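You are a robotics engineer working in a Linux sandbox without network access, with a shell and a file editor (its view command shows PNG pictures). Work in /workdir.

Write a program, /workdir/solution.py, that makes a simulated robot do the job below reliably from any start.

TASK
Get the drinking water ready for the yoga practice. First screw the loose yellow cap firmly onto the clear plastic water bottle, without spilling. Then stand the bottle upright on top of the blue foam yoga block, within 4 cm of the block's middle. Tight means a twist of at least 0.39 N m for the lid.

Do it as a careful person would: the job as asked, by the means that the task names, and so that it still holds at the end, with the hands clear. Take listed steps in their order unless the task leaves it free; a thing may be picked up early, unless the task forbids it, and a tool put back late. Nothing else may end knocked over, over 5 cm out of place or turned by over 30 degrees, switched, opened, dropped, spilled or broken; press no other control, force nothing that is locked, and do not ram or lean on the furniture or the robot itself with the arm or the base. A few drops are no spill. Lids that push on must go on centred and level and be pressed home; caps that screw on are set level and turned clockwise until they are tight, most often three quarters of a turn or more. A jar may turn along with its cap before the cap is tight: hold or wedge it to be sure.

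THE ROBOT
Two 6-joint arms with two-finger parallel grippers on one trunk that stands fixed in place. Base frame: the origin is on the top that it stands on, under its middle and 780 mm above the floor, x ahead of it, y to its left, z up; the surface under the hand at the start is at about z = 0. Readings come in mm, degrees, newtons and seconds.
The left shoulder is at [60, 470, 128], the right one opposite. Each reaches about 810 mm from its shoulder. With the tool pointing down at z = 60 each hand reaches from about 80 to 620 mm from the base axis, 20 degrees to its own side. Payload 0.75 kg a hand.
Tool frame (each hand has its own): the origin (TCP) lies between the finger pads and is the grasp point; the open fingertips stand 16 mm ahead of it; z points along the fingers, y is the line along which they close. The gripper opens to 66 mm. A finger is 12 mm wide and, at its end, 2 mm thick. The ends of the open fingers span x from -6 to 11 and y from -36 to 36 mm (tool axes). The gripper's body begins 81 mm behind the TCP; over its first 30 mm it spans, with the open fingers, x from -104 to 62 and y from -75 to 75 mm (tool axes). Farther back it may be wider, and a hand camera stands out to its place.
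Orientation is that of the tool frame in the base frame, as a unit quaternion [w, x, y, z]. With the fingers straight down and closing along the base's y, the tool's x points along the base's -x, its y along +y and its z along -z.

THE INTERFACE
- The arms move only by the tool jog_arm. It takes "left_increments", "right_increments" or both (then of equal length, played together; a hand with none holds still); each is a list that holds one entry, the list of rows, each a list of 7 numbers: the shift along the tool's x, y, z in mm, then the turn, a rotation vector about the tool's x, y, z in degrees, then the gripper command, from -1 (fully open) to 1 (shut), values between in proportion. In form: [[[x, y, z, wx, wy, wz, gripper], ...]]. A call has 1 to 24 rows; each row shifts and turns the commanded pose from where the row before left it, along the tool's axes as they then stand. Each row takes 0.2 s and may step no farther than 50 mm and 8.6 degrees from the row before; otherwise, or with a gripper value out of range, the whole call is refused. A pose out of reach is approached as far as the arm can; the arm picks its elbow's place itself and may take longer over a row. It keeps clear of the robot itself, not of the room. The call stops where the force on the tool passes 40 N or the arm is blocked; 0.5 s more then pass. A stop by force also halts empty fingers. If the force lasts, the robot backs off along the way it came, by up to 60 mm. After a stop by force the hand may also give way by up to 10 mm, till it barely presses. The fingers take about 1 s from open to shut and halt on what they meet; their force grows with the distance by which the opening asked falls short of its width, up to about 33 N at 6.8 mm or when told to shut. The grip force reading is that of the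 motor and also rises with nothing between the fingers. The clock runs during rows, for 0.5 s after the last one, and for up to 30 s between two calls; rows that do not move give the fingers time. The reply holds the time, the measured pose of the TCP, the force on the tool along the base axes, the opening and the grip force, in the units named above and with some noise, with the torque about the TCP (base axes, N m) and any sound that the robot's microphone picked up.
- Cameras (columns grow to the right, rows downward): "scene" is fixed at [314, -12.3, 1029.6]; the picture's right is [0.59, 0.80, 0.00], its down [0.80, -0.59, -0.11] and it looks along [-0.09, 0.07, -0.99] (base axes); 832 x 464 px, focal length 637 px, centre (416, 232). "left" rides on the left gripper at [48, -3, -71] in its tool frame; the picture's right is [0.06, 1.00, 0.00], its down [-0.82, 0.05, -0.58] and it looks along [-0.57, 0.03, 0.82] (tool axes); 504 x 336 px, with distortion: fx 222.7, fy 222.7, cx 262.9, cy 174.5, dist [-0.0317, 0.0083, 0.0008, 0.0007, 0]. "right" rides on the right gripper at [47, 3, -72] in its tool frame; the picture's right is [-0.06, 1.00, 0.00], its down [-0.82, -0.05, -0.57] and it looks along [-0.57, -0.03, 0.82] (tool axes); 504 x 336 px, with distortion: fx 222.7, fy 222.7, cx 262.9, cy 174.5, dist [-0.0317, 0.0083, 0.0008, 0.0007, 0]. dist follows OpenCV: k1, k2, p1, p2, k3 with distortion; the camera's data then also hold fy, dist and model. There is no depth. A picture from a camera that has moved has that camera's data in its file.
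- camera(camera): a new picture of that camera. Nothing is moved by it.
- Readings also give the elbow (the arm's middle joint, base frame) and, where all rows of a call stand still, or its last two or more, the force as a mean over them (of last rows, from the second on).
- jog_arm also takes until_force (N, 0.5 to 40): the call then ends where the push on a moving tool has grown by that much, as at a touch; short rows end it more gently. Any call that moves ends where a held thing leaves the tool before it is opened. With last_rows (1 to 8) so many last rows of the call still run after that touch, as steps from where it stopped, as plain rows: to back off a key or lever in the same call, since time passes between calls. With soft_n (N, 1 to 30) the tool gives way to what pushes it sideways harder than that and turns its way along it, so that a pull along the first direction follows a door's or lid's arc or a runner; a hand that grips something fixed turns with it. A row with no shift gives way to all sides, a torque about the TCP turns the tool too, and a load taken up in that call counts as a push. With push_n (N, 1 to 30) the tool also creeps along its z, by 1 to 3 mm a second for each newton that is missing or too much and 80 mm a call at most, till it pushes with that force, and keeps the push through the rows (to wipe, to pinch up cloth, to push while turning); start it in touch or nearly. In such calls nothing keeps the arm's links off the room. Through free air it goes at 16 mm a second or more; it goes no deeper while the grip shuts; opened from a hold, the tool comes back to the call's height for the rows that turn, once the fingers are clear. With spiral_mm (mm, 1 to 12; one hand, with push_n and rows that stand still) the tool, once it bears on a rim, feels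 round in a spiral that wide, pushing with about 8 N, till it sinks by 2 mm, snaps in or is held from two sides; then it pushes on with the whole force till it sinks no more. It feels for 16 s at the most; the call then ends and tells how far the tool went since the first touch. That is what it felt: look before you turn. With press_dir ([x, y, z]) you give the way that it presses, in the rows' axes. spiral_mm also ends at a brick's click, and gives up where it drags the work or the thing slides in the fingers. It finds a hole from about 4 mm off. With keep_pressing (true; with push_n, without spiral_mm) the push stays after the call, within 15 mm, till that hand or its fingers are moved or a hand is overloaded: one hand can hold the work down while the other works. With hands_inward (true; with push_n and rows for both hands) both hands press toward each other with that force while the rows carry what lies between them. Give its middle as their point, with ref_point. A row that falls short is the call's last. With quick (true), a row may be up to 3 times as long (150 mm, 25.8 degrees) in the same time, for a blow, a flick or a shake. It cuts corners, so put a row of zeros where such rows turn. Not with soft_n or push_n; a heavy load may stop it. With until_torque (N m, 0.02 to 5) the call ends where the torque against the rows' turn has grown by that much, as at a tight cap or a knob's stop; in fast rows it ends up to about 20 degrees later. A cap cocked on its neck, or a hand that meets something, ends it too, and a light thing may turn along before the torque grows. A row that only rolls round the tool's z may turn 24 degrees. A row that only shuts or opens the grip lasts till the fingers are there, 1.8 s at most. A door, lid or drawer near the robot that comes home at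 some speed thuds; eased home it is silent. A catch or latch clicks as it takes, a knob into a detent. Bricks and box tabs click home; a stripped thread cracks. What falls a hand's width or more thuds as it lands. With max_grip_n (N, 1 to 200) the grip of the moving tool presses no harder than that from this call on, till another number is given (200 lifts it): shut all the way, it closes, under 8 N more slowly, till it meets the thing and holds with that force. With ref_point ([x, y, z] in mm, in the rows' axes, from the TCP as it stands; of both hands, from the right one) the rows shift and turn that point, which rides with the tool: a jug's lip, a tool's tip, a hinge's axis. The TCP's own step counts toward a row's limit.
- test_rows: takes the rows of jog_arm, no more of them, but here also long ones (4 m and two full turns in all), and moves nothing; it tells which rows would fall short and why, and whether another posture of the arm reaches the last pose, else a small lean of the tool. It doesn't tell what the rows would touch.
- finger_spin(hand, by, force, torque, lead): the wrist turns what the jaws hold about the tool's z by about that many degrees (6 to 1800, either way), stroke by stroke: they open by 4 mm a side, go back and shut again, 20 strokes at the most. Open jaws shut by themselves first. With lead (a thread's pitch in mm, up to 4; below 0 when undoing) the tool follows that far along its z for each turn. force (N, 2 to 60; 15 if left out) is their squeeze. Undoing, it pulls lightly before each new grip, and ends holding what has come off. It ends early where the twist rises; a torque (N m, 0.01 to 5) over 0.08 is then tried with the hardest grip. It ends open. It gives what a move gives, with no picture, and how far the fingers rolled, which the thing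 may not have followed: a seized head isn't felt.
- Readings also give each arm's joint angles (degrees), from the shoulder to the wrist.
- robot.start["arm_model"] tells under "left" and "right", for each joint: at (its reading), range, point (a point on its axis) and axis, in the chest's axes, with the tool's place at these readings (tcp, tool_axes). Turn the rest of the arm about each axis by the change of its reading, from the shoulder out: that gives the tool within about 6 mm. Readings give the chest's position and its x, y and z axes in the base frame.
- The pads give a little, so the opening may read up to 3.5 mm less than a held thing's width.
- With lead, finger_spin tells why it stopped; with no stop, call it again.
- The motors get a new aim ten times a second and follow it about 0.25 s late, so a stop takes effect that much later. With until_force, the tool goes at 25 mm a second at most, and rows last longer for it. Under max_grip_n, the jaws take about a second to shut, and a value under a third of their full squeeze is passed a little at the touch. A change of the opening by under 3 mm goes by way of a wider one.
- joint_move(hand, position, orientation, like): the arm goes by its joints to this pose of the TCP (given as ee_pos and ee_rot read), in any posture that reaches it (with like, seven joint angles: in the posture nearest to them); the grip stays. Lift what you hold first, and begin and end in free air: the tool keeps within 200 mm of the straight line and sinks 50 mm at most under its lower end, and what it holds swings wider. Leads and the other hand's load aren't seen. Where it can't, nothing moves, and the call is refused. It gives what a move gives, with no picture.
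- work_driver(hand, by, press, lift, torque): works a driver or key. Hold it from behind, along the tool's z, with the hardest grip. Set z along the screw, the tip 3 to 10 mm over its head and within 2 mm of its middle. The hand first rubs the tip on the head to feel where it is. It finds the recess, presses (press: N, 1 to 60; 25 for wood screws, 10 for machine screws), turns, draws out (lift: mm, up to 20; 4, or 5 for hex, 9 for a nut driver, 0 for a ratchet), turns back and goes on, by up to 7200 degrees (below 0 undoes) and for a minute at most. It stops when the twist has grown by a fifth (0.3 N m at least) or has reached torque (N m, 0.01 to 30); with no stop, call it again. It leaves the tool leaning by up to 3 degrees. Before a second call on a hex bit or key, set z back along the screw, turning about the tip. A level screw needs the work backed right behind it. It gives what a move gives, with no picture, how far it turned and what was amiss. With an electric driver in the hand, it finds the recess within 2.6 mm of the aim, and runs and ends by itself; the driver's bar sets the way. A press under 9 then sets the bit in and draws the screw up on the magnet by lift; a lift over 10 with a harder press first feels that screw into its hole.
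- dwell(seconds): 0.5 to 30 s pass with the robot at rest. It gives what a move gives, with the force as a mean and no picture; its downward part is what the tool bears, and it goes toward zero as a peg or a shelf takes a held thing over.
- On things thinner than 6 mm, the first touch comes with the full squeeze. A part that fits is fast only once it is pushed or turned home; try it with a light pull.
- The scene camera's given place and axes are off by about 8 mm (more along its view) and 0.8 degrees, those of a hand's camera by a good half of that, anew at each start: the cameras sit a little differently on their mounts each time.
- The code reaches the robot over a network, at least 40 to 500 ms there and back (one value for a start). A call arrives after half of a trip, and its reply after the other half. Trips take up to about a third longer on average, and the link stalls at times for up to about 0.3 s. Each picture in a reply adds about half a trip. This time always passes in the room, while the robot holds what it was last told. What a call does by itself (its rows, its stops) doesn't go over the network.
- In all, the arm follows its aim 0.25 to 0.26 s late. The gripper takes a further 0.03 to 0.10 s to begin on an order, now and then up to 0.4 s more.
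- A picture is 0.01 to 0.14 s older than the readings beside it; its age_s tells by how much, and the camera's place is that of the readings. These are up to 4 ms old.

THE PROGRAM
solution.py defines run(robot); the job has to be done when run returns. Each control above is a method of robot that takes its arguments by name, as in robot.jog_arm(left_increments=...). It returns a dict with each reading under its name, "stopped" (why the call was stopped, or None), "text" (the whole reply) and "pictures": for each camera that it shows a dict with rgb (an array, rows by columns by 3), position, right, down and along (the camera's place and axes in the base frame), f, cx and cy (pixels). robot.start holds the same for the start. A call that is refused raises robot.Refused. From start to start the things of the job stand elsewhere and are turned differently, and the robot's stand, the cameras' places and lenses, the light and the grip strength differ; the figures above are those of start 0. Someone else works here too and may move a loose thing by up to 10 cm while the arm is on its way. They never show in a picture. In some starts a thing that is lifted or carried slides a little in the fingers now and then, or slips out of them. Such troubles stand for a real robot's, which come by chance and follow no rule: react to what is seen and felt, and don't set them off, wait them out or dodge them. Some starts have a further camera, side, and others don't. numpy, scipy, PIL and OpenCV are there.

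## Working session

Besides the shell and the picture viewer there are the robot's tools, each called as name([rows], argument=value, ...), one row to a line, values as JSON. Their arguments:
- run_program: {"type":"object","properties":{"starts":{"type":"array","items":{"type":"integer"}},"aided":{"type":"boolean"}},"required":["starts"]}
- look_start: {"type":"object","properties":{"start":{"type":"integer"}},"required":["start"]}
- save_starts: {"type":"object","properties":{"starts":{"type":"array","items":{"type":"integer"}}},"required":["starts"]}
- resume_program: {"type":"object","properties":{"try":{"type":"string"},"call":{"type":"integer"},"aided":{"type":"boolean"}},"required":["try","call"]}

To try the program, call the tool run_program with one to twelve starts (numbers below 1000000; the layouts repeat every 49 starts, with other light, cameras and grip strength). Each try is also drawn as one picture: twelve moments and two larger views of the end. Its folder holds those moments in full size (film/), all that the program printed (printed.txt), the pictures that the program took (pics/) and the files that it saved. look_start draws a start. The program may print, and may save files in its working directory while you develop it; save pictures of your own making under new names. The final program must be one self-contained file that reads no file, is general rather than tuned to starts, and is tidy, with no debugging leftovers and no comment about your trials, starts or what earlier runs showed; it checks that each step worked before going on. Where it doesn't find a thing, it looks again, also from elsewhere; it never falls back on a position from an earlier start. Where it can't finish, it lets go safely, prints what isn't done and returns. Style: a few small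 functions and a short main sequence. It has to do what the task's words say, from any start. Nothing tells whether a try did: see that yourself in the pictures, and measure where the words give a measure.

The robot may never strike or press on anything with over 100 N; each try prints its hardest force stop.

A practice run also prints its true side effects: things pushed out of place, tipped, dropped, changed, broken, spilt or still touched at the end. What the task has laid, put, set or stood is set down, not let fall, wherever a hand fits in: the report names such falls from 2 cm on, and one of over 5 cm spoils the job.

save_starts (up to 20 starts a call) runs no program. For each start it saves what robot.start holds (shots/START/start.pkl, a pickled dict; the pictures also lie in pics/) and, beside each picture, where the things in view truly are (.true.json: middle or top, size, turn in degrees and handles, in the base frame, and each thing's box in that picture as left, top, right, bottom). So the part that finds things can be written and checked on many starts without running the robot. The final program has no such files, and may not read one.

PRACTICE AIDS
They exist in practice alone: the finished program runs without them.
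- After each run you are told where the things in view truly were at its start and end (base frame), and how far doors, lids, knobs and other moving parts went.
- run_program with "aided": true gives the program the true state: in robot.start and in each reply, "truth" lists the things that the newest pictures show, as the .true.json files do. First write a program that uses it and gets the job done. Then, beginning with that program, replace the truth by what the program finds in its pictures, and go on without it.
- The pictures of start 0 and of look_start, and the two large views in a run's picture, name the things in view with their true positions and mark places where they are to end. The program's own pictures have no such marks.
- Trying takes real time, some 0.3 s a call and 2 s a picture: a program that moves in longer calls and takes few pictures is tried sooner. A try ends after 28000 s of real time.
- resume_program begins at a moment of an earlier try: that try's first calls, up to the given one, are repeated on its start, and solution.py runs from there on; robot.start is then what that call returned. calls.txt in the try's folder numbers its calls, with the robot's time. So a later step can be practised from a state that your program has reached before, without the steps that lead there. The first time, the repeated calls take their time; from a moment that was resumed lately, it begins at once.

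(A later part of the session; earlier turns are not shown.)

View /workdir/dev/bottles.png

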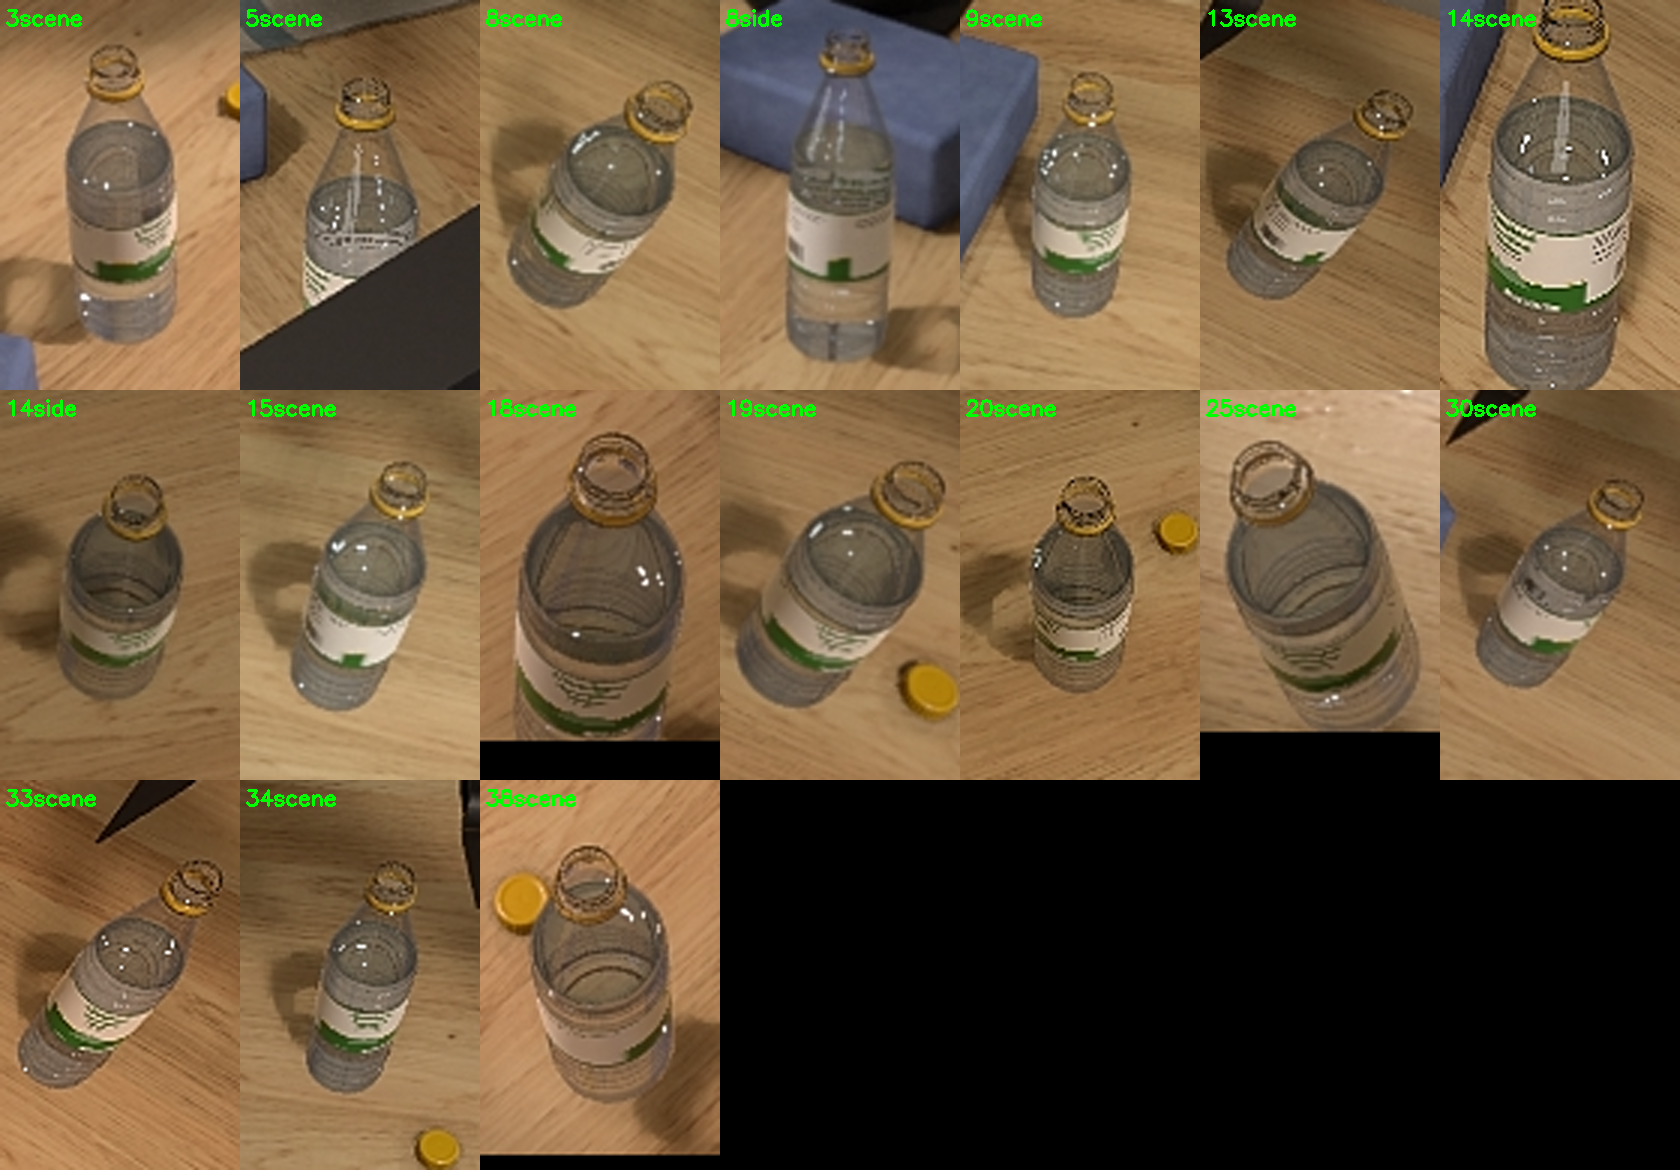

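View /workdir/dev/sheet2.png

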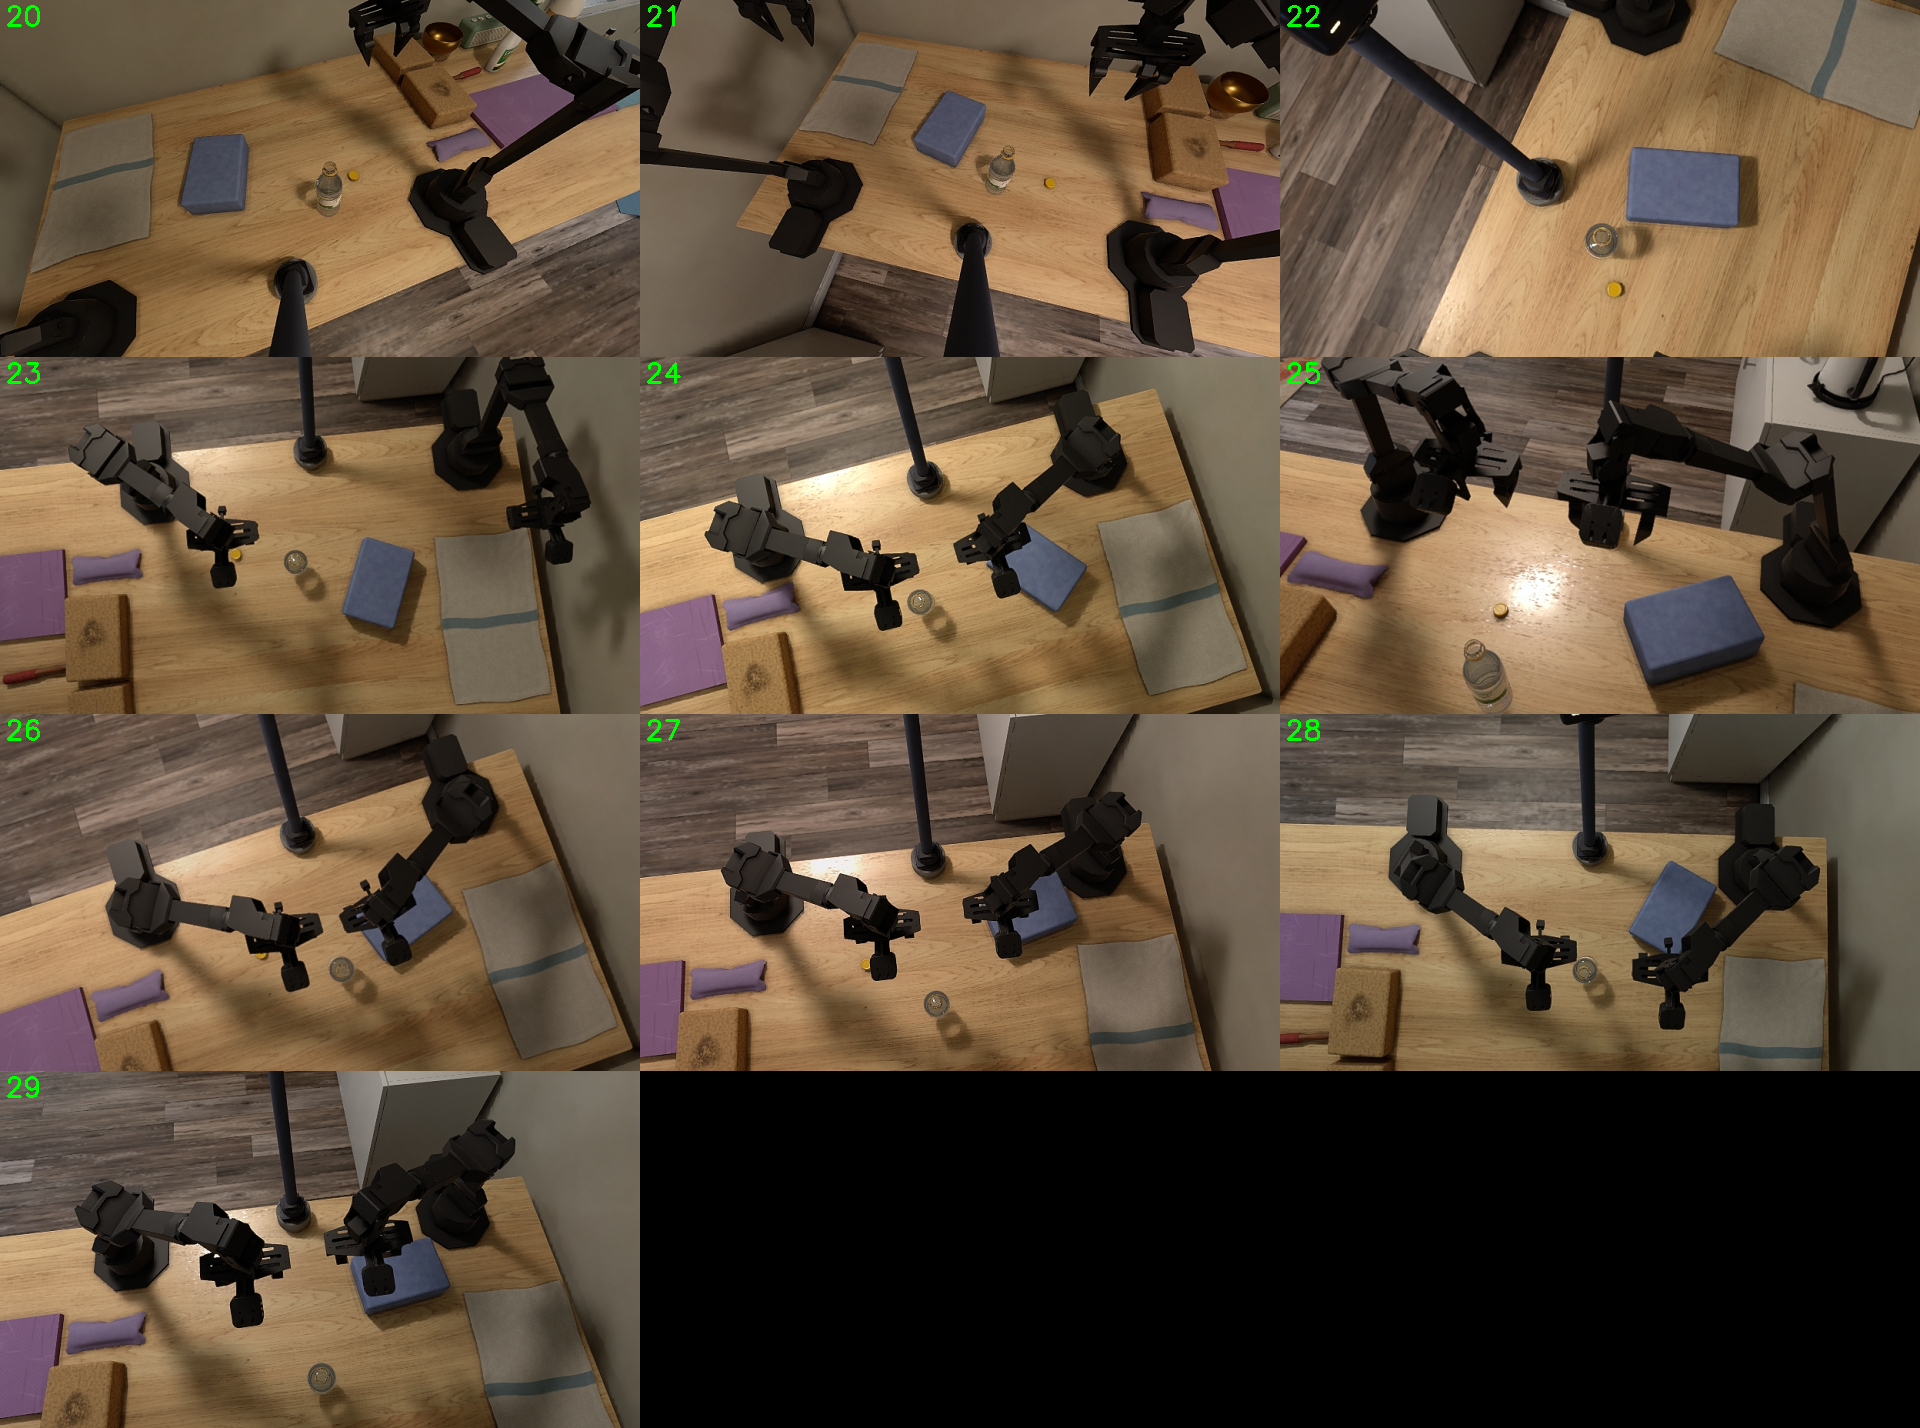

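```bash
cd /workdir; python3 - <<'E'
import pickle, numpy as np
for s in range(40):
    d=pickle.load(open(f'shots/{s}/start.pkl','rb'))
    p=d['pictures']
    print(s,d['left_ee_pos'],np.round(d['left_ee_rot'],2).tolist(),d['right_ee_pos'],np.round(d['right_ee_rot'],2).tolist(),p['left']['f'],p['left']['rgb'].shape[:2], round(p['scene']['f']), np.round(p['side']['position']).tolist() if 'side' in p else '')
E
cat > solution.py <<'E'
import numpy as np, time
def show(r):
    print(r['text']); print([k for k in r], list(r.get('pictures',{})))
def run(robot):
    print([a for a in dir(robot) if not a.startswith('_')])
    print(robot.start.get('truth'))
    r=robot.jog_arm(left_increments=[[[0,0,-10,0,0,0,-1]]*3]); show(r)
    r=robot.jog_arm(left_increments=[[[0,0,0,0,0,0,-1]]*3]); show(r)
    r=robot.jog_arm(left_increments=[[[0,0,10,0,0,0,-1]]*3]); show(r)
    r=robot.jog_arm(left_increments=[[[0,40,0,0,0,0,-1]]*3]); show(r)
    r=robot.test_rows(left_increments=[[[0,0,0,0,-80,0,-1],[0,0,900,0,0,0,-1]]]); show(r)
    r=robot.camera(camera='left'); show(r)
    print(r.get('truth'))
    r=robot.dwell(seconds=1); show(r)
    r=robot.joint_move(hand='right',position=[280,-250,300],orientation=[0,0,1,0]); show(r)
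E
```

```text
0 [274.4, 95.7, 319.7] [-0.0, 0.0, 1.0, 0.0] [272.1, -101.7, 319.4] [-0.0, 0.0, 1.0, -0.0] 222.7 (336, 504) 637 
1 [263.9, 121.6, 319.7] [-0.0, 0.0, 1.0, 0.0] [262.0, -123.5, 319.5] [-0.0, -0.0, 1.0, -0.0] 222.7 (336, 504) 599 
2 [281.5, 71.7, 318.8] [-0.0, 0.0, 1.0, 0.0] [267.4, -112.4, 319.4] [-0.0, 0.0, 1.0, -0.0] 222.7 (336, 504) 637 
3 [257.5, 135.1, 320.1] [-0.0, 0.0, 1.0, 0.0] [268.5, -109.9, 318.6] [-0.0, -0.0, 1.0, -0.0] 222.7 (336, 504) 521 [2.0, -120.0, 982.0]
4 [267.1, 114.7, 319.2] [-0.0, 0.0, 1.0, 0.01] [272.4, -99.4, 319.6] [-0.0, -0.0, 1.0, -0.0] 222.7 (336, 504) 637 
5 [292.8, 199.9, 319.5] [-0.0, 0.0, 1.0, 0.0] [300.7, -470.1, 326.3] [-0.0, -0.0, 1.0, -0.0] 222.7 (336, 504) 637 [-80.0, -113.0, 1098.0]
6 [259.9, 128.9, 319.8] [-0.0, 0.0, 1.0, 0.0] [278.1, -85.3, 318.6] [-0.0, -0.0, 1.0, -0.0] 222.7 (336, 504) 637 
7 [277.6, 85.5, 318.9] [-0.0, 0.0, 1.0, 0.0] [264.3, -119.1, 319.5] [-0.0, 0.0, 1.0, -0.0] 222.7 (336, 504) 637 
8 [307.9, 176.8, 320.1] [-0.0, 0.0, 1.0, 0.0] [269.0, -108.7, 319.0] [-0.0, 0.0, 1.0, -0.0] 222.7 (336, 504) 334 [644.0, -829.0, 658.0]
9 [286.7, 208.1, 320.4] [-0.0, 0.0, 1.0, 0.0] [300.2, -469.9, 326.1] [-0.0, 0.0, 1.0, 0.0] 222.7 (336, 504) 349 [381.0, 164.0, 1106.0]
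10 [260.6, 128.4, 319.0] [-0.0, 0.0, 1.0, 0.0] [279.6, -79.9, 318.7] [-0.0, 0.0, 1.0, -0.01] 222.7 (336, 504) 520 
11 [300.3, 470.1, 326.6] [-0.0, 0.0, 1.0, 0.0] [300.3, -189.3, 320.5] [-0.0, 0.0, 1.0, -0.0] 222.7 (336, 504) 637 
12 [276.9, 87.6, 319.2] [-0.0, 0.0, 1.0, 0.0] [305.2, -179.7, 319.9] [-0.0, 0.0, 1.0, -0.0] 222.7 (336, 504) 637 
13 [277.3, 86.2, 319.3] [-0.0, 0.0, 1.0, 0.0] [306.3, -178.8, 319.5] [-0.0, -0.0, 1.0, -0.0] 222.7 (336, 504) 294 
14 [280.5, 73.9, 319.3] [-0.0, 0.0, 1.0, 0.0] [255.0, -138.7, 319.8] [-0.0, 0.0, 1.0, -0.0] 222.7 (336, 504) 614 [-119.0, 149.0, 976.0]
15 [274.9, 95.0, 318.7] [-0.0, 0.0, 1.0, 0.01] [309.2, -173.4, 319.4] [-0.0, 0.0, 1.0, -0.0] 222.7 (336, 504) 354 
16 [280.1, 77.9, 318.9] [-0.0, 0.0, 1.0, 0.0] [305.9, -179.6, 319.6] [-0.0, 0.0, 1.0, -0.0] 222.7 (336, 504) 637 
17 [300.2, 470.5, 326.1] [-0.0, 0.0, 1.0, 0.0] [315.6, -275.3, 320.8] [-0.0, -0.0, 1.0, -0.0] 222.7 (336, 504) 491 
18 [272.2, 101.6, 319.1] [-0.0, 0.0, 1.0, 0.0] [288.9, -205.3, 343.1] [-0.0, -0.0, 1.0, -0.0] 222.7 (336, 504) 601 [431.0, 234.0, 960.0]
19 [300.3, 470.2, 326.1] [-0.0, 0.0, 1.0, -0.0] [279.9, -217.7, 319.8] [-0.0, 0.0, 1.0, -0.0] 222.7 (336, 504) 364 [274.0, -185.0, 1009.0]
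20 [300.9, 469.6, 325.9] [-0.0, 0.0, 1.0, 0.0] [327.8, -324.5, 320.3] [-0.0, 0.0, 1.0, -0.0] 222.7 (336, 504) 313 [235.0, -56.0, 1456.0]
21 [300.6, 469.3, 326.2] [-0.0, -0.0, 1.0, 0.0] [294.1, -198.0, 320.3] [-0.0, 0.0, 1.0, -0.0] 222.7 (336, 504) 287 [236.0, -21.0, 1073.0]
22 [300.2, 470.3, 325.9] [-0.0, 0.0, 1.0, 0.0] [311.0, -280.5, 321.1] [-0.0, 0.0, 1.0, -0.0] 222.7 (336, 504) 637 
23 [300.7, 469.9, 325.7] [-0.0, 0.0, 1.0, -0.0] [277.8, -220.1, 319.8] [-0.0, 0.0, 1.0, -0.0] 222.7 (336, 504) 637 
24 [271.3, 103.6, 319.3] [-0.0, 0.0, 1.0, 0.0] [260.7, -128.2, 319.4] [-0.0, -0.0, 1.0, -0.0] 222.7 (336, 504) 637 
25 [278.5, 81.8, 318.7] [-0.0, 0.0, 1.0, 0.01] [260.3, -129.2, 319.3] [-0.0, 0.0, 1.0, -0.0] 222.7 (336, 504) 637 [360.0, -24.0, 1389.0]
26 [278.4, 84.4, 318.8] [-0.0, 0.0, 1.0, 0.01] [271.4, -103.5, 319.1] [-0.0, 0.0, 1.0, -0.0] 222.7 (336, 504) 637 
27 [255.6, 137.9, 319.2] [-0.0, 0.0, 1.0, 0.01] [269.9, -106.7, 318.4] [-0.0, 0.0, 1.0, -0.01] 222.7 (336, 504) 637 
28 [308.5, 174.6, 319.8] [-0.0, 0.0, 1.0, 0.0] [277.9, -83.2, 318.9] [-0.0, -0.0, 1.0, -0.0] 222.7 (336, 504) 637 
29 [261.4, 126.4, 319.6] [-0.0, 0.0, 1.0, 0.0] [277.2, -87.1, 318.5] [-0.0, 0.0, 1.0, -0.0] 222.7 (336, 504) 488 
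30 [273.6, 98.2, 319.5] [-0.0, 0.0, 1.0, 0.0] [307.9, -175.7, 320.3] [-0.0, 0.0, 1.0, -0.0] 222.7 (336, 504) 290 [347.0, 1.0, 1026.0]
31 [300.5, 469.6, 325.9] [-0.0, 0.0, 1.0, 0.0] [257.8, -133.1, 319.2] [-0.0, 0.0, 1.0, -0.0] 222.7 (336, 504) 488 
32 [300.1, 469.5, 326.5] [-0.0, -0.0, 1.0, 0.0] [291.0, -202.0, 320.7] [-0.0, 0.0, 1.0, -0.0] 222.7 (336, 504) 281 [466.0, -69.0, 1010.0]
33 [268.3, 111.8, 319.9] [-0.0, 0.0, 1.0, 0.0] [278.3, -82.9, 319.2] [-0.0, 0.0, 1.0, -0.0] 222.7 (336, 504) 286 [337.0, 39.0, 1017.0]
34 [268.8, 111.4, 319.8] [-0.0, 0.0, 1.0, 0.0] [256.6, -135.3, 320.1] [-0.0, 0.0, 1.0, -0.0] 222.7 (336, 504) 313 [360.0, -37.0, 1341.0]
35 [300.6, 470.2, 326.0] [-0.0, 0.0, 1.0, -0.0] [271.6, -227.0, 320.8] [-0.0, 0.0, 1.0, -0.0] 222.7 (336, 504) 637 
36 [300.9, 469.8, 325.9] [-0.0, -0.0, 1.0, 0.0] [294.6, -197.0, 320.3] [-0.0, -0.0, 1.0, -0.0] 222.7 (336, 504) 637 
37 [268.5, 110.4, 319.4] [-0.0, 0.0, 1.0, 0.0] [309.4, -172.6, 319.6] [-0.0, -0.0, 1.0, -0.0] 222.7 (336, 504) 637 
38 [300.6, 470.4, 326.1] [-0.0, 0.0, 1.0, 0.0] [263.0, -366.8, 321.2] [-0.0, -0.0, 1.0, -0.0] 222.7 (336, 504) 551 [251.0, 123.0, 1114.0]
39 [300.4, 470.3, 326.3] [-0.0, 0.0, 1.0, 0.0] [298.3, -191.6, 350.2] [-0.0, 0.0, 1.0, -0.0] 222.7 (336, 504) 287 [392.0, -194.0, 1409.0]
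```

run_program(starts=[0], aided=true)

```text
start 0: the program ran to its end; ended at 9 s after 8 calls; force stops 0; side effects: none; picture: runs/004_start0/film.png
truly, at the start (base frame, mm): water bottle middle [303.0, -24.0, 107.0], turned 123.0 degrees; foam yoga block middle [409.0, 196.0, 38.0], turned -73.0 degrees; lid middle [280.0, -150.0, 7.0], turned -90.0 degrees
truly, at the end (base frame, mm): water bottle middle [303.0, -24.0, 107.0], turned 123.0 degrees; foam yoga block middle [409.0, 196.0, 38.0], turned -73.0 degrees; lid middle [280.0, -150.0, 7.0], turned -90.0 degrees; flaxseed eye pillow middle [276.0, -525.0, 12.0]; cork yoga block middle [470.0, -550.0, 38.0], turned -2.0 degrees
t_top_z': [0.0, 213.0]}, {'name': 'foam yoga block', 'centre': [409.0, 196.0, 38.0], 'size': [228.0, 150.0, 76.0], 'yaw': -73.0, 'tilt': 0, 'foot_top_z': [0.0, 76.0]}, {'name': 'lid', 'centre': [280.0, -150.0, 7.0], 'size': [32.0, 32.0, 13.0], 'yaw': -90.0, 'tilt': 0, 'foot_top_z': [0.0, 13.0]}]
t: 7.6
left_ee_pos: [277.3, 215.6, 312.4]
left_ee_rot: [-0.008, -0.001, 1.0, 0.008]
left_contact_force: [8.5, -10.9, 7.9]
left_mean force: [8.93, -12.08, 9.28]
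left_moment: [0.34, 0.15, 0.06]
left_width: 65.9
left_finger_force: 0.1
left_joint angles: [49.4, -1.7, 0.0, 75.7, 0.1, 107.3, 49.5]
left_elbow: [92.1, 429.5, 429.1]
right_ee_pos: [271.8, -101.7, 320.3]
right_ee_rot: [-0.002, -0.001, 1.0, -0.004]
right_contact_force: [-3.5, -7.8, -7.7]
right_mean force: [-3.8, -7.6, -7.35]
right_moment: [0.26, -0.07, 0.03]
right_width: 66.2
right_finger_force: 0.0
right_joint angles: [60.1, 19.5, 0.0, 45.1, 0.0, 116.1, 60.0]
right_elbow: [137.3, -335.3, 393.7]
chest position: [-0.1, -0.1, 127.9]
chest axes: [[1.0, 0.0, 0.0], [0.0, 1.0, 0.0], [0.0, 0.0, 1.0]]
['stopped', 'text', 't', 'left_ee_pos', 'left_ee_rot', 'left_contact_force', 'left_mean force', 'left_moment', 'left_width', 'left_finger_force', 'left_joint angles', 'left_elbow', 'right_ee_pos', 'right_ee_rot', 'right_contact_force', 'right_mean force', 'right_moment', 'right_width', 'right_finger_force', 'right_joint angles', 'right_elbow', 'chest position', 'chest axes', 'truth', 'pictures'] []
t: 9.3
left_ee_pos: [277.2, 215.7, 312.4]
left_ee_rot: [-0.008, -0.001, 1.0, 0.008]
left_contact_force: [6.9, -10.4, 6.9]
left_moment: [0.31, 0.16, 0.05]
left_width: 65.9
left_finger_force: 0.1
left_joint angles: [49.4, -1.7, 0.0, 75.8, 0.1, 107.3, 49.5]
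left_elbow: [91.7, 432.6, 431.0]
right_ee_pos: [282.8, -245.5, 291.2]
right_ee_rot: [-0.011, 0.0, 1.0, -0.012]
right_contact_force: [10.1, 12.5, 8.7]
right_moment: [-0.29, 0.22, -0.02]
right_width: 66.2
right_finger_force: 0.2
right_joint angles: [45.2, -5.8, 0.0, 84.6, 0.0, 103.1, 45.1]
right_elbow: [81.5, -449.3, 430.4]
chest position: [-0.1, -0.1, 127.9]
chest axes: [[1.0, 0.0, 0.0], [0.0, 1.0, 0.0], [0.0, 0.0, 1.0]]
['stopped', 'text', 't', 'left_ee_pos', 'left_ee_rot', 'left_contact_force', 'left_moment', 'left_width', 'left_finger_force', 'left_joint angles', 'left_elbow', 'right_ee_pos', 'right_ee_rot', 'right_contact_force', 'right_moment', 'right_width', 'right_finger_force', 'right_joint angles', 'right_elbow', 'chest position', 'chest axes', 'truth', 'pictures'] []
```

```bash
cd /workdir; ls -R runs/004_start0 | head -40; cat runs/004_start0/calls.txt; grep -v -E "^(right_|chest|left_elbow|left_moment)" runs/004_start0/printed.txt | cut -c1-600 | head -90
```

```text
runs/004_start0:
calls.txt
film
film.png
pics
printed.txt
solution.py

runs/004_start0/film:
00_0s.png
01_0s.png
02_0s.png
03_5s.png
04_5s.png
05_5s.png
06_5s.png
07_5s.png
08_5s.png
09_9s.png
10_9s.png
11_9s.png

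runs/004_start0/pics:
000_left.json
000_left.png
000_right.json
000_right.png
000_scene.json
000_scene.png
007_left.json
007_left.png
1 1.3 s jog_arm
2 2.6 s jog_arm
3 4.0 s jog_arm
4 5.3 s jog_arm
5 5.5 s test_rows
6 5.7 s camera
7 7.6 s dwell
8 9.3 s joint_move
['Refused', 'start']
[{'name': 'water bottle', 'centre': [303.0, -24.0, 107.0], 'size': [64.0, 64.0, 213.0], 'yaw': 123.0, 'tilt': 0, 'foot_top_z': [0.0, 213.0]}, {'name': 'foam yoga block', 'centre': [409.0, 196.0, 38.0], 'size': [228.0, 150.0, 76.0], 'yaw': -73.0, 'tilt': 0, 'foot_top_z': [0.0, 76.0]}, {'name': 'lid', 'centre': [280.0, -150.0, 7.0], 'size': [32.0, 32.0, 13.0], 'yaw': -90.0, 'tilt': 0, 'foot_top_z': [0.0, 13.0]}]
t: 1.3
left_ee_pos: [272.8, 98.6, 347.1]
left_ee_rot: [-0.001, -0.001, 1.0, 0.001]
left_contact_force: [-10.1, 19.0, -17.7]
left_width: 65.9
left_finger_force: 0.0
left_joint angles: [60.2, 26.2, 0.0, 27.9, 0.1, 126.1, 60.2]
left hand out of reach, approached as far as the arm can: row 3 (row 3: joint 5 at its end (1 is at the shoulder); short by 6.0 mm and 0.0 degrees)
left joints allow a turn about the tool's z of: [230.0, -110.0]
['stopped', 'text', 't', 'left_ee_pos', 'left_ee_rot', 'left_contact_force', 'left_moment', 'left_width', 'left_finger_force', 'left_joint angles', 'left_elbow', 'left hand out of reach, approached as far as the arm can', 'right_ee_pos', 'right_ee_rot', 'right_contact_force', 'right_moment', 'right_width', 'right_finger_force', 'right_joint angles', 'right_elbow', "left joints allow a turn about the tool's z of", 'chest position', 'chest axes', 'truth', 'pictures'] []
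t: 2.6
left_ee_pos: [272.8, 98.5, 347.4]
left_ee_rot: [-0.001, -0.001, 1.0, 0.001]
left_contact_force: [-10.6, 18.1, -15.8]
left_mean force: [-9.95, 18.56, -17.01]
left_width: 65.9
left_finger_force: 0.1
left_joint angles: [60.2, 26.2, 0.0, 27.7, 0.1, 126.2, 60.2]
left joints allow a turn about the tool's z of: [230.0, -110.0]
['stopped', 'text', 't', 'left_ee_pos', 'left_ee_rot', 'left_contact_force', 'left_mean force', 'left_moment', 'left_width', 'left_finger_force', 'left_joint angles', 'left_elbow', 'right_ee_pos', 'right_ee_rot', 'right_contact_force', 'right_mean force', 'right_moment', 'right_width', 'right_finger_force', 'right_joint angles', 'right_elbow', "left joints allow a turn about the tool's z of", 'chest position', 'chest axes', 'truth', 'pictures'] []
t: 4.0
left_ee_pos: [276.6, 91.7, 303.6]
left_ee_rot: [-0.01, 0.0, 1.0, 0.017]
left_contact_force: [12.8, -21.8, 14.0]
left_width: 65.9
left_finger_force: 0.0
left_joint angles: [60.2, 22.2, 0.0, 44.2, 0.0, 115.8, 60.2]
left joints allow a turn about the tool's z of: [230.0, -110.0]
['stopped', 'text', 't', 'left_ee_pos', 'left_ee_rot', 'left_contact_force', 'left_moment', 'left_width', 'left_finger_force', 'left_joint angles', 'left_elbow', 'right_ee_pos', 'right_ee_rot', 'right_contact_force', 'right_moment', 'right_width', 'right_finger_force', 'right_joint angles', 'right_elbow', "left joints allow a turn about the tool's z of", 'chest position', 'chest axes', 'truth', 'pictures'] []
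t: 5.3
left_ee_pos: [278.1, 214.4, 313.0]
left_ee_rot: [-0.007, -0.001, 1.0, 0.008]
left_contact_force: [8.3, -9.8, 9.2]
left_width: 65.9
left_finger_force: 0.0
left_joint angles: [49.5, -1.4, 0.0, 75.2, 0.1, 107.4, 49.6]
left joints allow a turn about the tool's z of: [220.0, -120.0]
['stopped', 'text', 't', 'left_ee_pos', 'left_ee_rot', 'left_contact_force', 'left_moment', 'left_width', 'left_finger_force', 'left_joint angles', 'left_elbow', 'right_ee_pos', 'right_ee_rot', 'right_contact_force', 'right_moment', 'right_width', 'right_finger_force', 'right_joint angles', 'right_elbow', "left joints allow a turn about the tool's z of", 'chest position', 'chest axes', 'truth', 'pictures'] []
left hand would fall short: row 2 (row 2: the arm is stretched; short by 374.0 mm and 0.0 degrees; no clear posture reaches the last pose from here)
['stopped', 'text', 'left hand would fall short', 'truth', 'pictures'] []
taken
['stopped', 'text', 'taken', 'truth', 'pictures'] ['left']
[{'name': 'water bottle', 'centre': [303.0, -24.0, 107.0], 'size': [64.0, 64.0, 213.0], 'yaw': 123.0, 'tilt': 0, 'foot_top_z': [0.0, 213.0]}, {'name': 'foam yoga block', 'centre': [409.0, 196.0, 38.0], 'size': [228.0, 150.0, 76.0], 'yaw': -73.0, 'tilt': 0, 'foot_top_z': [0.0, 76.0]}, {'name': 'lid', 'centre': [280.0, -150.0, 7.0], 'size': [32.0, 32.0, 13.0], 'yaw': -90.0, 'tilt': 0, 'foot_top_z': [0.0, 13.0]}]
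t: 7.6
left_ee_pos: [277.3, 215.6, 312.4]
left_ee_rot: [-0.008, -0.001, 1.0, 0.008]
left_contact_force: [8.5, -10.9, 7.9]
left_mean force: [8.93, -12.08, 9.28]
left_width: 65.9
left_finger_force: 0.1
left_joint angles: [49.4, -1.7, 0.0, 75.7, 0.1, 107.3, 49.5]
['stopped', 'text', 't', 'left_ee_pos', 'left_ee_rot', 'left_contact_force', 'left_mean force', 'left_moment', 'left_width', 'left_finger_force', 'left_joint angles', 'left_elbow', 'right_ee_pos', 'right_ee_rot', 'right_contact_force', 'right_mean force', 'right_moment', 'right_width', 'right_finger_force', 'right_joint angles', 'right_elbow', 'chest position', 'chest axes', 'truth', 'pictures'] []
t: 9.3
left_ee_pos: [277.2, 215.7, 312.4]
left_ee_rot: [-0.008, -0.001, 1.0, 0.008]
left_contact_force: [6.9, -10.4, 6.9]
left_width: 65.9
left_finger_force: 0.1
left_joint angles: [49.4, -1.7, 0.0, 75.8, 0.1, 107.3, 49.5]
['stopped', 'text', 't', 'left_ee_pos', 'left_ee_rot', 'left_contact_force', 'left_moment', 'left_width', 'left_finger_force', 'left_joint angles', 'left_elbow', 'right_ee_pos', 'right_ee_rot', 'right_contact_force', 'right_moment', 'right_width', 'right_finger_force', 'right_joint angles', 'right_elbow', 'chest position', 'chest axes', 'truth', 'pictures'] []
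```

View /workdir/runs/004_start0/film.png

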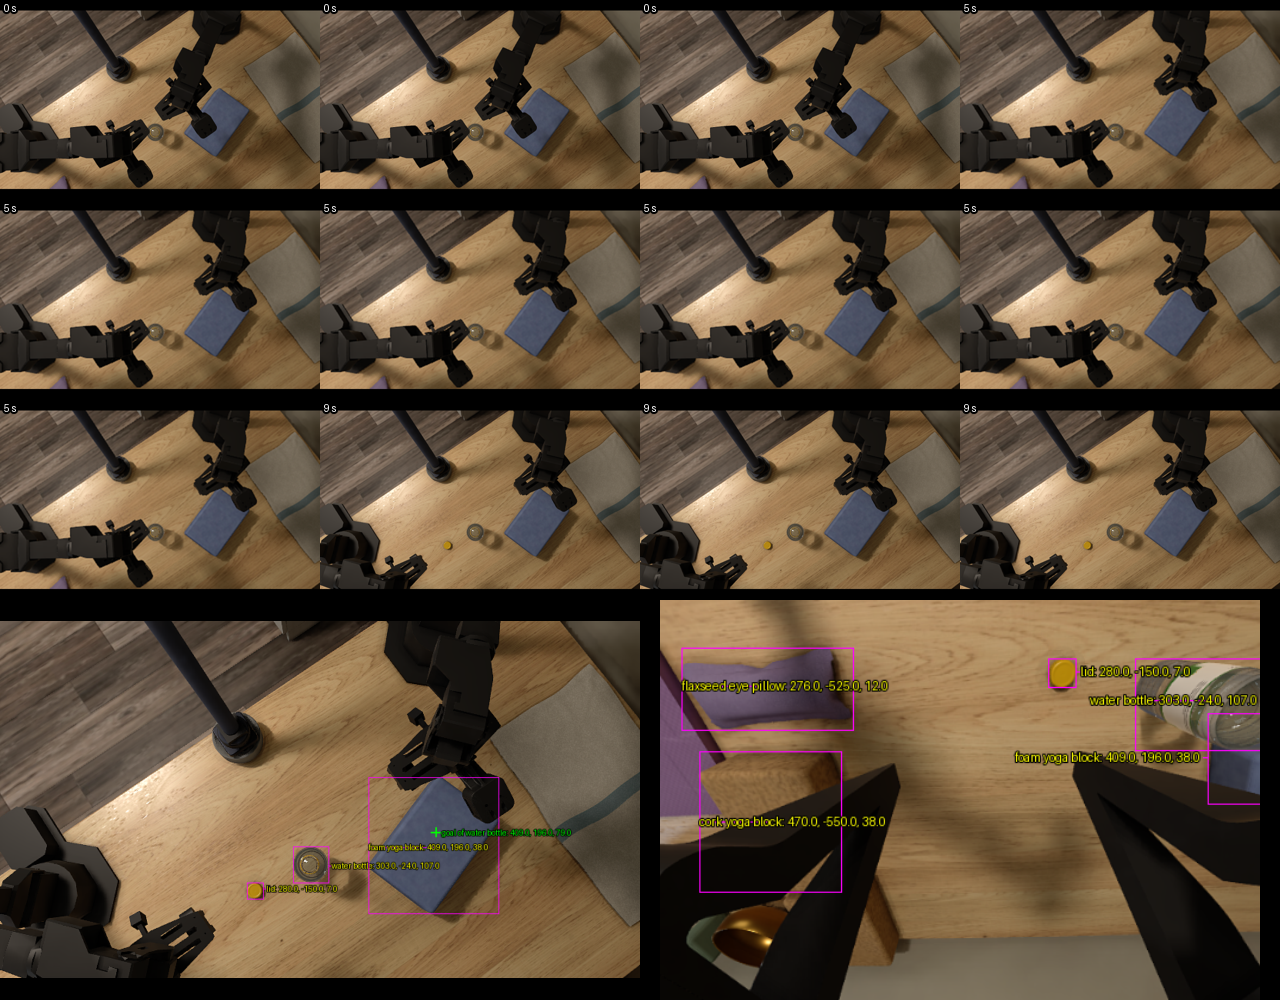

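```bash
cd /workdir; cat > dev/common.py <<'E'
import pickle, json, glob, numpy as np, cv2
from scipy.spatial.transform import Rotation as Rot
def load(s): return pickle.load(open(f'/workdir/shots/{s}/start.pkl','rb'))
def things(s,cam):
    return {t['name']:t for t in json.load(open(f'/workdir/shots/{s}/pics/000_{cam}.true.json'))['things']}
def truth(s):
    T={}
    for f in glob.glob(f'/workdir/shots/{s}/pics/*.true.json'):
        for t in json.load(open(f))['things']: T.setdefault(t['name'],{}).update(t)
    return T
def pic(run,name):
    p=json.load(open(f'{run}/pics/{name}.json')); p['rgb']=cv2.imread(f'{run}/pics/{name}.png')[:,:,::-1].copy()
    for k in ['position','right','down','along']: p[k]=np.array(p[k],float)
    return p
def axes(p): return np.array([p['right'],p['down'],p['along']],float).T
def proj(p,X,R=None,t=None):
    R=axes(p) if R is None else R; t=p['position'] if t is None else t
    c=(np.asarray(X,float)-t)@R
    x,y=c[...,0]/c[...,2],c[...,1]/c[...,2]
    k1,k2,p1,p2,k3=p.get('dist',[0]*5)
    r2=x*x+y*y; g=1+k1*r2+k2*r2*r2+k3*r2**3
    return np.stack([p['cx']+p['f']*(x*g+2*p1*x*y+p2*(r2+2*x*x)),p['cy']+p.get('fy',p['f'])*(y*g+p1*(r2+2*y*y)+2*p2*x*y)],-1)
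E
cat > dev/err0.py <<'E'
from common import *
from scipy.optimize import least_squares
a=np.linspace(0,2*np.pi,48,endpoint=False); C=np.stack([np.cos(a),np.sin(a),0*a],1)
def pts(t):
    c=np.array(t['centre']); c[2]=0
    if t['name']=='lid': return np.vstack([c+C*16,c+C*15.5+[0,0,13]])
    if t['name']=='water bottle': return np.vstack([c+C*r+[0,0,z] for r,z in [(27,0),(32,8),(32,130),(16,193),(13.5,213)]])
    R=Rot.from_euler('z',t['yaw'],degrees=True)
    P=np.array([[x*108,y*69,38+z*32] for x in(-1,1) for y in (-1,1) for z in (-1,1)],float)
    S=np.random.RandomState(0).randn(60,3); S/=np.linalg.norm(S,axis=1)[:,None]
    return R.apply((P[:,None]+6*S).reshape(-1,3))+c
for s in range(40):
    d=load(s); out=f'{s:2d}'
    for cam in ['left','right']:
        p=d['pictures'][cam]; T=[t for t in things(s,cam).values() if 'box' in t and t['name'] in('lid','water bottle','foam yoga block','cork yoga block')]
        def res(v):
            R=Rot.from_rotvec(v[:3],degrees=True).as_matrix()@axes(p); r=[]
            for t in T:
                u=proj(p,pts(t),R,p['position']+v[3:]); b=np.r_[u.min(0),u.max(0)]; B=np.array(t['box'])
                ok=np.array([B[0]>3,B[1]>3,B[2]<500,B[3]<333]); r+=list((b-B)[ok])
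            return np.r_[r,v[:3]/5,v[3:]/15]
        o=least_squares(res,np.zeros(6),loss='soft_l1')
        out+=f' | {cam[0]} n={len(o.fun)-6:2d} rot {np.array2string(o.x[:3],precision=1,floatmode="fixed",suppress_small=True,sign=" ")} t {np.round(o.x[3:]).astype(int)} rms {np.sqrt(np.mean(o.fun**2)):.1f}'.ljust(64)
    print(out)
E
cd dev; python3 err0.py
```

```text
 0 | l n=12 rot [ 1.5 -2.3 -0.3] t [ 0 -1 -9] rms 0.3              | r n=11 rot [ 0.4  1.3 -0.9] t [  1 -10  10] rms 0.6          
 1 | l n=11 rot [ 1.0  5.4  2.3] t [23 -2 19] rms 1.0              | r n=10 rot [-2.8  1.3 -2.4] t [14 12 -5] rms 0.6             
 2 | l n= 9 rot [ 1.2 -2.0 -0.8] t [ 0 -6  0] rms 0.4              | r n=10 rot [ 0.8  1.7 -2.0] t [11 -2 -2] rms 0.3             
 3 | l n=10 rot [ 1.2  0.3  1.8] t [0 8 5] rms 0.2                 | r n= 9 rot [-7.9 -5.3 -6.6] t [ -6  44 -22] rms 1.1          
 4 | l n=10 rot [-0.0  2.5 -3.3] t [-1 22 47] rms 5.3              | r n= 9 rot [ 0.5 -2.6  1.2] t [-8  5  0] rms 0.4             
 5 | l n=11 rot [ 1.1 -4.5 -3.3] t [-24 -15  -6] rms 1.6           | r n=10 rot [ 3.6  3.8 -3.0] t [ 38 -12  11] rms 4.3          
 6 | l n=11 rot [ 1.2  9.5  1.6] t [ 41 -10  14] rms 1.2           | r n=10 rot [-0.4  7.0 -0.2] t [36 12 11] rms 1.1             
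 7 | l n=11 rot [ 1.5 -2.9  1.0] t [-1 -6  1] rms 0.5              | r n=11 rot [ 0.2 -1.5 -0.3] t [-6  9  3] rms 1.4             
 8 | l n= 7 rot [ 0.6 15.1 -9.0] t [82 -2 23] rms 3.3              | r n=10 rot [-1.9 -2.1  3.1] t [-5  4  2] rms 0.4             
 9 | l n= 8 rot [ 3.9  8.0  5.9] t [ 46 -24  18] rms 1.3           | r n= 4 rot [-1.5 -2.4 -0.2] t [ 1 -1  2] rms 0.2             
10 | l n=11 rot [-0.0  1.8  0.5] t [ 2 -4  8] rms 0.6              | r n=10 rot [ 1.1  2.4  2.1] t [-3 -6 14] rms 0.4             
11 | l n= 2 rot [ 0.1 -0.7  0.7] t [1 0 0] rms 0.1                 | r n=10 rot [-5.5  9.5 -0.8] t [70 35 15] rms 1.5             
12 | l n=10 rot [ 0.3  0.2 -1.8] t [ 3 -2  5] rms 0.3              | r n= 9 rot [-1.4  0.0 -2.4] t [-1 23 -5] rms 4.3             
13 | l n=11 rot [ 8.3  3.6 -0.8] t [ -6 -84  45] rms 4.8           | r n= 9 rot [-0.2 -2.5 -2.1] t [-12  23   1] rms 0.7          
14 | l n= 9 rot [ 1.1  1.2 -0.3] t [ 3  5 -5] rms 0.3              | r n=11 rot [ 0.6  6.1  6.0] t [ 26 -12   8] rms 4.2          
15 | l n=11 rot [ 0.5 -0.9 -6.3] t [ -2 -11  11] rms 10.7          | r n=10 rot [ 0.0  5.5  1.5] t [16 12 -1] rms 0.6             
16 | l n=10 rot [ 1.8  1.3  3.6] t [-5 -3 39] rms 9.8              | r n= 6 rot [ 0.7 -1.6  3.2] t [  8  12 -11] rms 0.4          
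17 | l n= 4 rot [ 4.5 -4.3 -2.3] t [-4 13 91] rms 2.0              | r n=11 rot [ 1.2  0.5 -2.5] t [-1  9 -1] rms 2.6             
18 | l n=11 rot [ 1.0  1.8  2.4] t [ 4  2 15] rms 3.9              | r n=10 rot [-5.8 -2.3  0.0] t [-15  54  62] rms 4.3          
19 | l n= 2 rot [-1.4 -0.7  0.5] t [ 1 -1  1] rms 0.1              | r n=10 rot [-0.2 -0.3  2.0] t [-5  5  7] rms 0.2             
20 | l n= 2 rot [-0.2 -1.7  1.3] t [2 0 1] rms 0.2                 | r n= 6 rot [-3.0  2.7 11.9] t [ -5 -37  42] rms 20.5         
21 | l n= 2 rot [ 4.7 -1.4  3.7] t [ 3  4 -1] rms 0.4              | r n= 5 rot [-0.5 -1.2  1.3] t [-1 -4  3] rms 0.2             
22 | l n= 2 rot [-1.2 -2.0  1.9] t [2 0 1] rms 0.2                 | r n= 6 rot [-5.4 -3.8 -0.0] t [-10  58  -4] rms 1.3          
23 | l n= 3 rot [-1.1 -8.5 -6.3] t [-7 14 28] rms 1.0              | r n=11 rot [ 5.2 -0.4 -0.1] t [-12  -2   2] rms 4.9          
24 | l n=10 rot [ 0.7 -2.1  1.0] t [-6 -6  1] rms 0.5              | r n=10 rot [-0.9  2.1 -2.3] t [ 3  4 -1] rms 0.4             
25 | l n=11 rot [-1.1 -1.8  1.8] t [-9 -2  6] rms 2.0              | r n=10 rot [ 4.0  4.4 -2.4] t [-7 -8  6] rms 0.4             
26 | l n=12 rot [ 0.9 -0.1  2.3] t [ -3 -12   7] rms 1.4           | r n=10 rot [-1.1 -2.8 -4.3] t [-2 29  5] rms 0.8             
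27 | l n=11 rot [ 3.0  1.7  0.9] t [  6 -36  19] rms 9.5           | r n=10 rot [-0.0 -1.8 -0.5] t [ -3   8 -11] rms 0.3          
28 | l n=11 rot [-0.1  3.0  2.3] t [-6 43 77] rms 9.5              | r n=10 rot [-2.2  0.7  2.8] t [ 5 12 -2] rms 0.4             
29 | l n=11 rot [ 5.9  1.5  0.8] t [ 30 -15   9] rms 1.3           | r n=10 rot [ 0.1  1.5  0.9] t [-3 -6  2] rms 0.3             
30 | l n=12 rot [ 1.7  5.4 -0.6] t [20  2 15] rms 0.6              | r n=11 rot [ 6.0  4.3 -4.5] t [  6 -31  38] rms 4.8          
31 | l n= 2 rot [-0.0 -1.5  1.3] t [2 0 1] rms 0.1                 | r n=10 rot [ 2.2  3.2  2.4] t [-1 12  5] rms 0.8             
32 | l n= 2 rot [ 2.6 -0.0 -0.2] t [ 0  3 -1] rms 0.2              | r n=10 rot [-5.8 -1.3  0.1] t [-7 30  8] rms 0.8             
33 | l n=11 rot [ 0.4  9.0  3.2] t [ 38 -25  11] rms 7.4           | r n=10 rot [ 1.6 -4.7  0.9] t [-44   1  -6] rms 1.5          
34 | l n=11 rot [-1.8  0.3  2.7] t [-11  -5   8] rms 6.8           | r n=10 rot [ 1.5  2.6  0.2] t [ 0  9 12] rms 0.3             
35 | l n= 3 rot [  4.2 -14.9 -16.4] t [-7 20 26] rms 1.8           | r n= 6 rot [-1.4 -4.2 -0.9] t [-7 -4 -5] rms 0.8             
36 | l n= 2 rot [12.9  0.2 -5.5] t [-2  6 -3] rms 1.0              | r n= 8 rot [ 0.3  2.7 -2.5] t [ 4 10  7] rms 0.4             
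37 | l n=11 rot [ 8.1  6.4  0.0] t [ 28 -73  32] rms 1.7           | r n=10 rot [-9.5  0.5 -3.2] t [-3 85 48] rms 4.1             
38 | l n= 3 rot [  9.2 -30.5 -31.3] t [-2 11  9] rms 5.5           | r n=11 rot [-3.0 -0.5 -1.1] t [-32  41  28] rms 1.3          
39 | l n= 3 rot [-1.3 -0.7  0.8] t [ 1 -2  0] rms 0.1              | r n=11 rot [-0.7  1.5 -6.6] t [  0 -13  10] rms 4.5          
```

```bash
cd /workdir; cat > solution.py <<'E'
import numpy as np, time
from scipy.spatial.transform import Rotation as Rot
def show(r,h,tag=''):
    q=r[h+'_ee_rot']; R=Rot.from_quat(q[1:]+q[:1])
    e=(R*Rot.from_quat([0,1,0,0]).inv()).as_rotvec(degrees=True)
    print(tag,r['t'],r[h+'_ee_pos'],np.round(e,1),r[h+'_contact_force'],r[h+'_joint angles'],r['stopped'])
def run(robot):
    r=robot.joint_move(hand='right',position=[280,-200,260],orientation=[0,0,1,0]); show(r,'right')
    for name,row in [('x+',[-2,0,0]),('x-',[2,0,0]),('y+',[0,2,0]),('y-',[0,-2,0]),('z+',[0,0,-2]),('z-',[0,0,2])]:
        for i in range(8):
            r=robot.jog_arm(right_increments=[[row+[0,0,0,-1]]]); show(r,'right',name)
    r=robot.dwell(seconds=3); show(r,'right','dwell')
    r=robot.jog_arm(right_increments=[[[0,0,0,0,0,0,-1]]]); show(r,'right','zero')
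    for i in range(2):
      r=robot.jog_arm(right_increments=[[[0,0,40,0,0,0,-1]]*2]); show(r,'right','down80')
      r=robot.dwell(seconds=1); show(r,'right','dwell')
      r=robot.jog_arm(right_increments=[[[0,0,-40,0,0,0,-1]]*2]); show(r,'right','up80')
      r=robot.dwell(seconds=1); show(r,'right','dwell')
E
```

```text
(no output)
```

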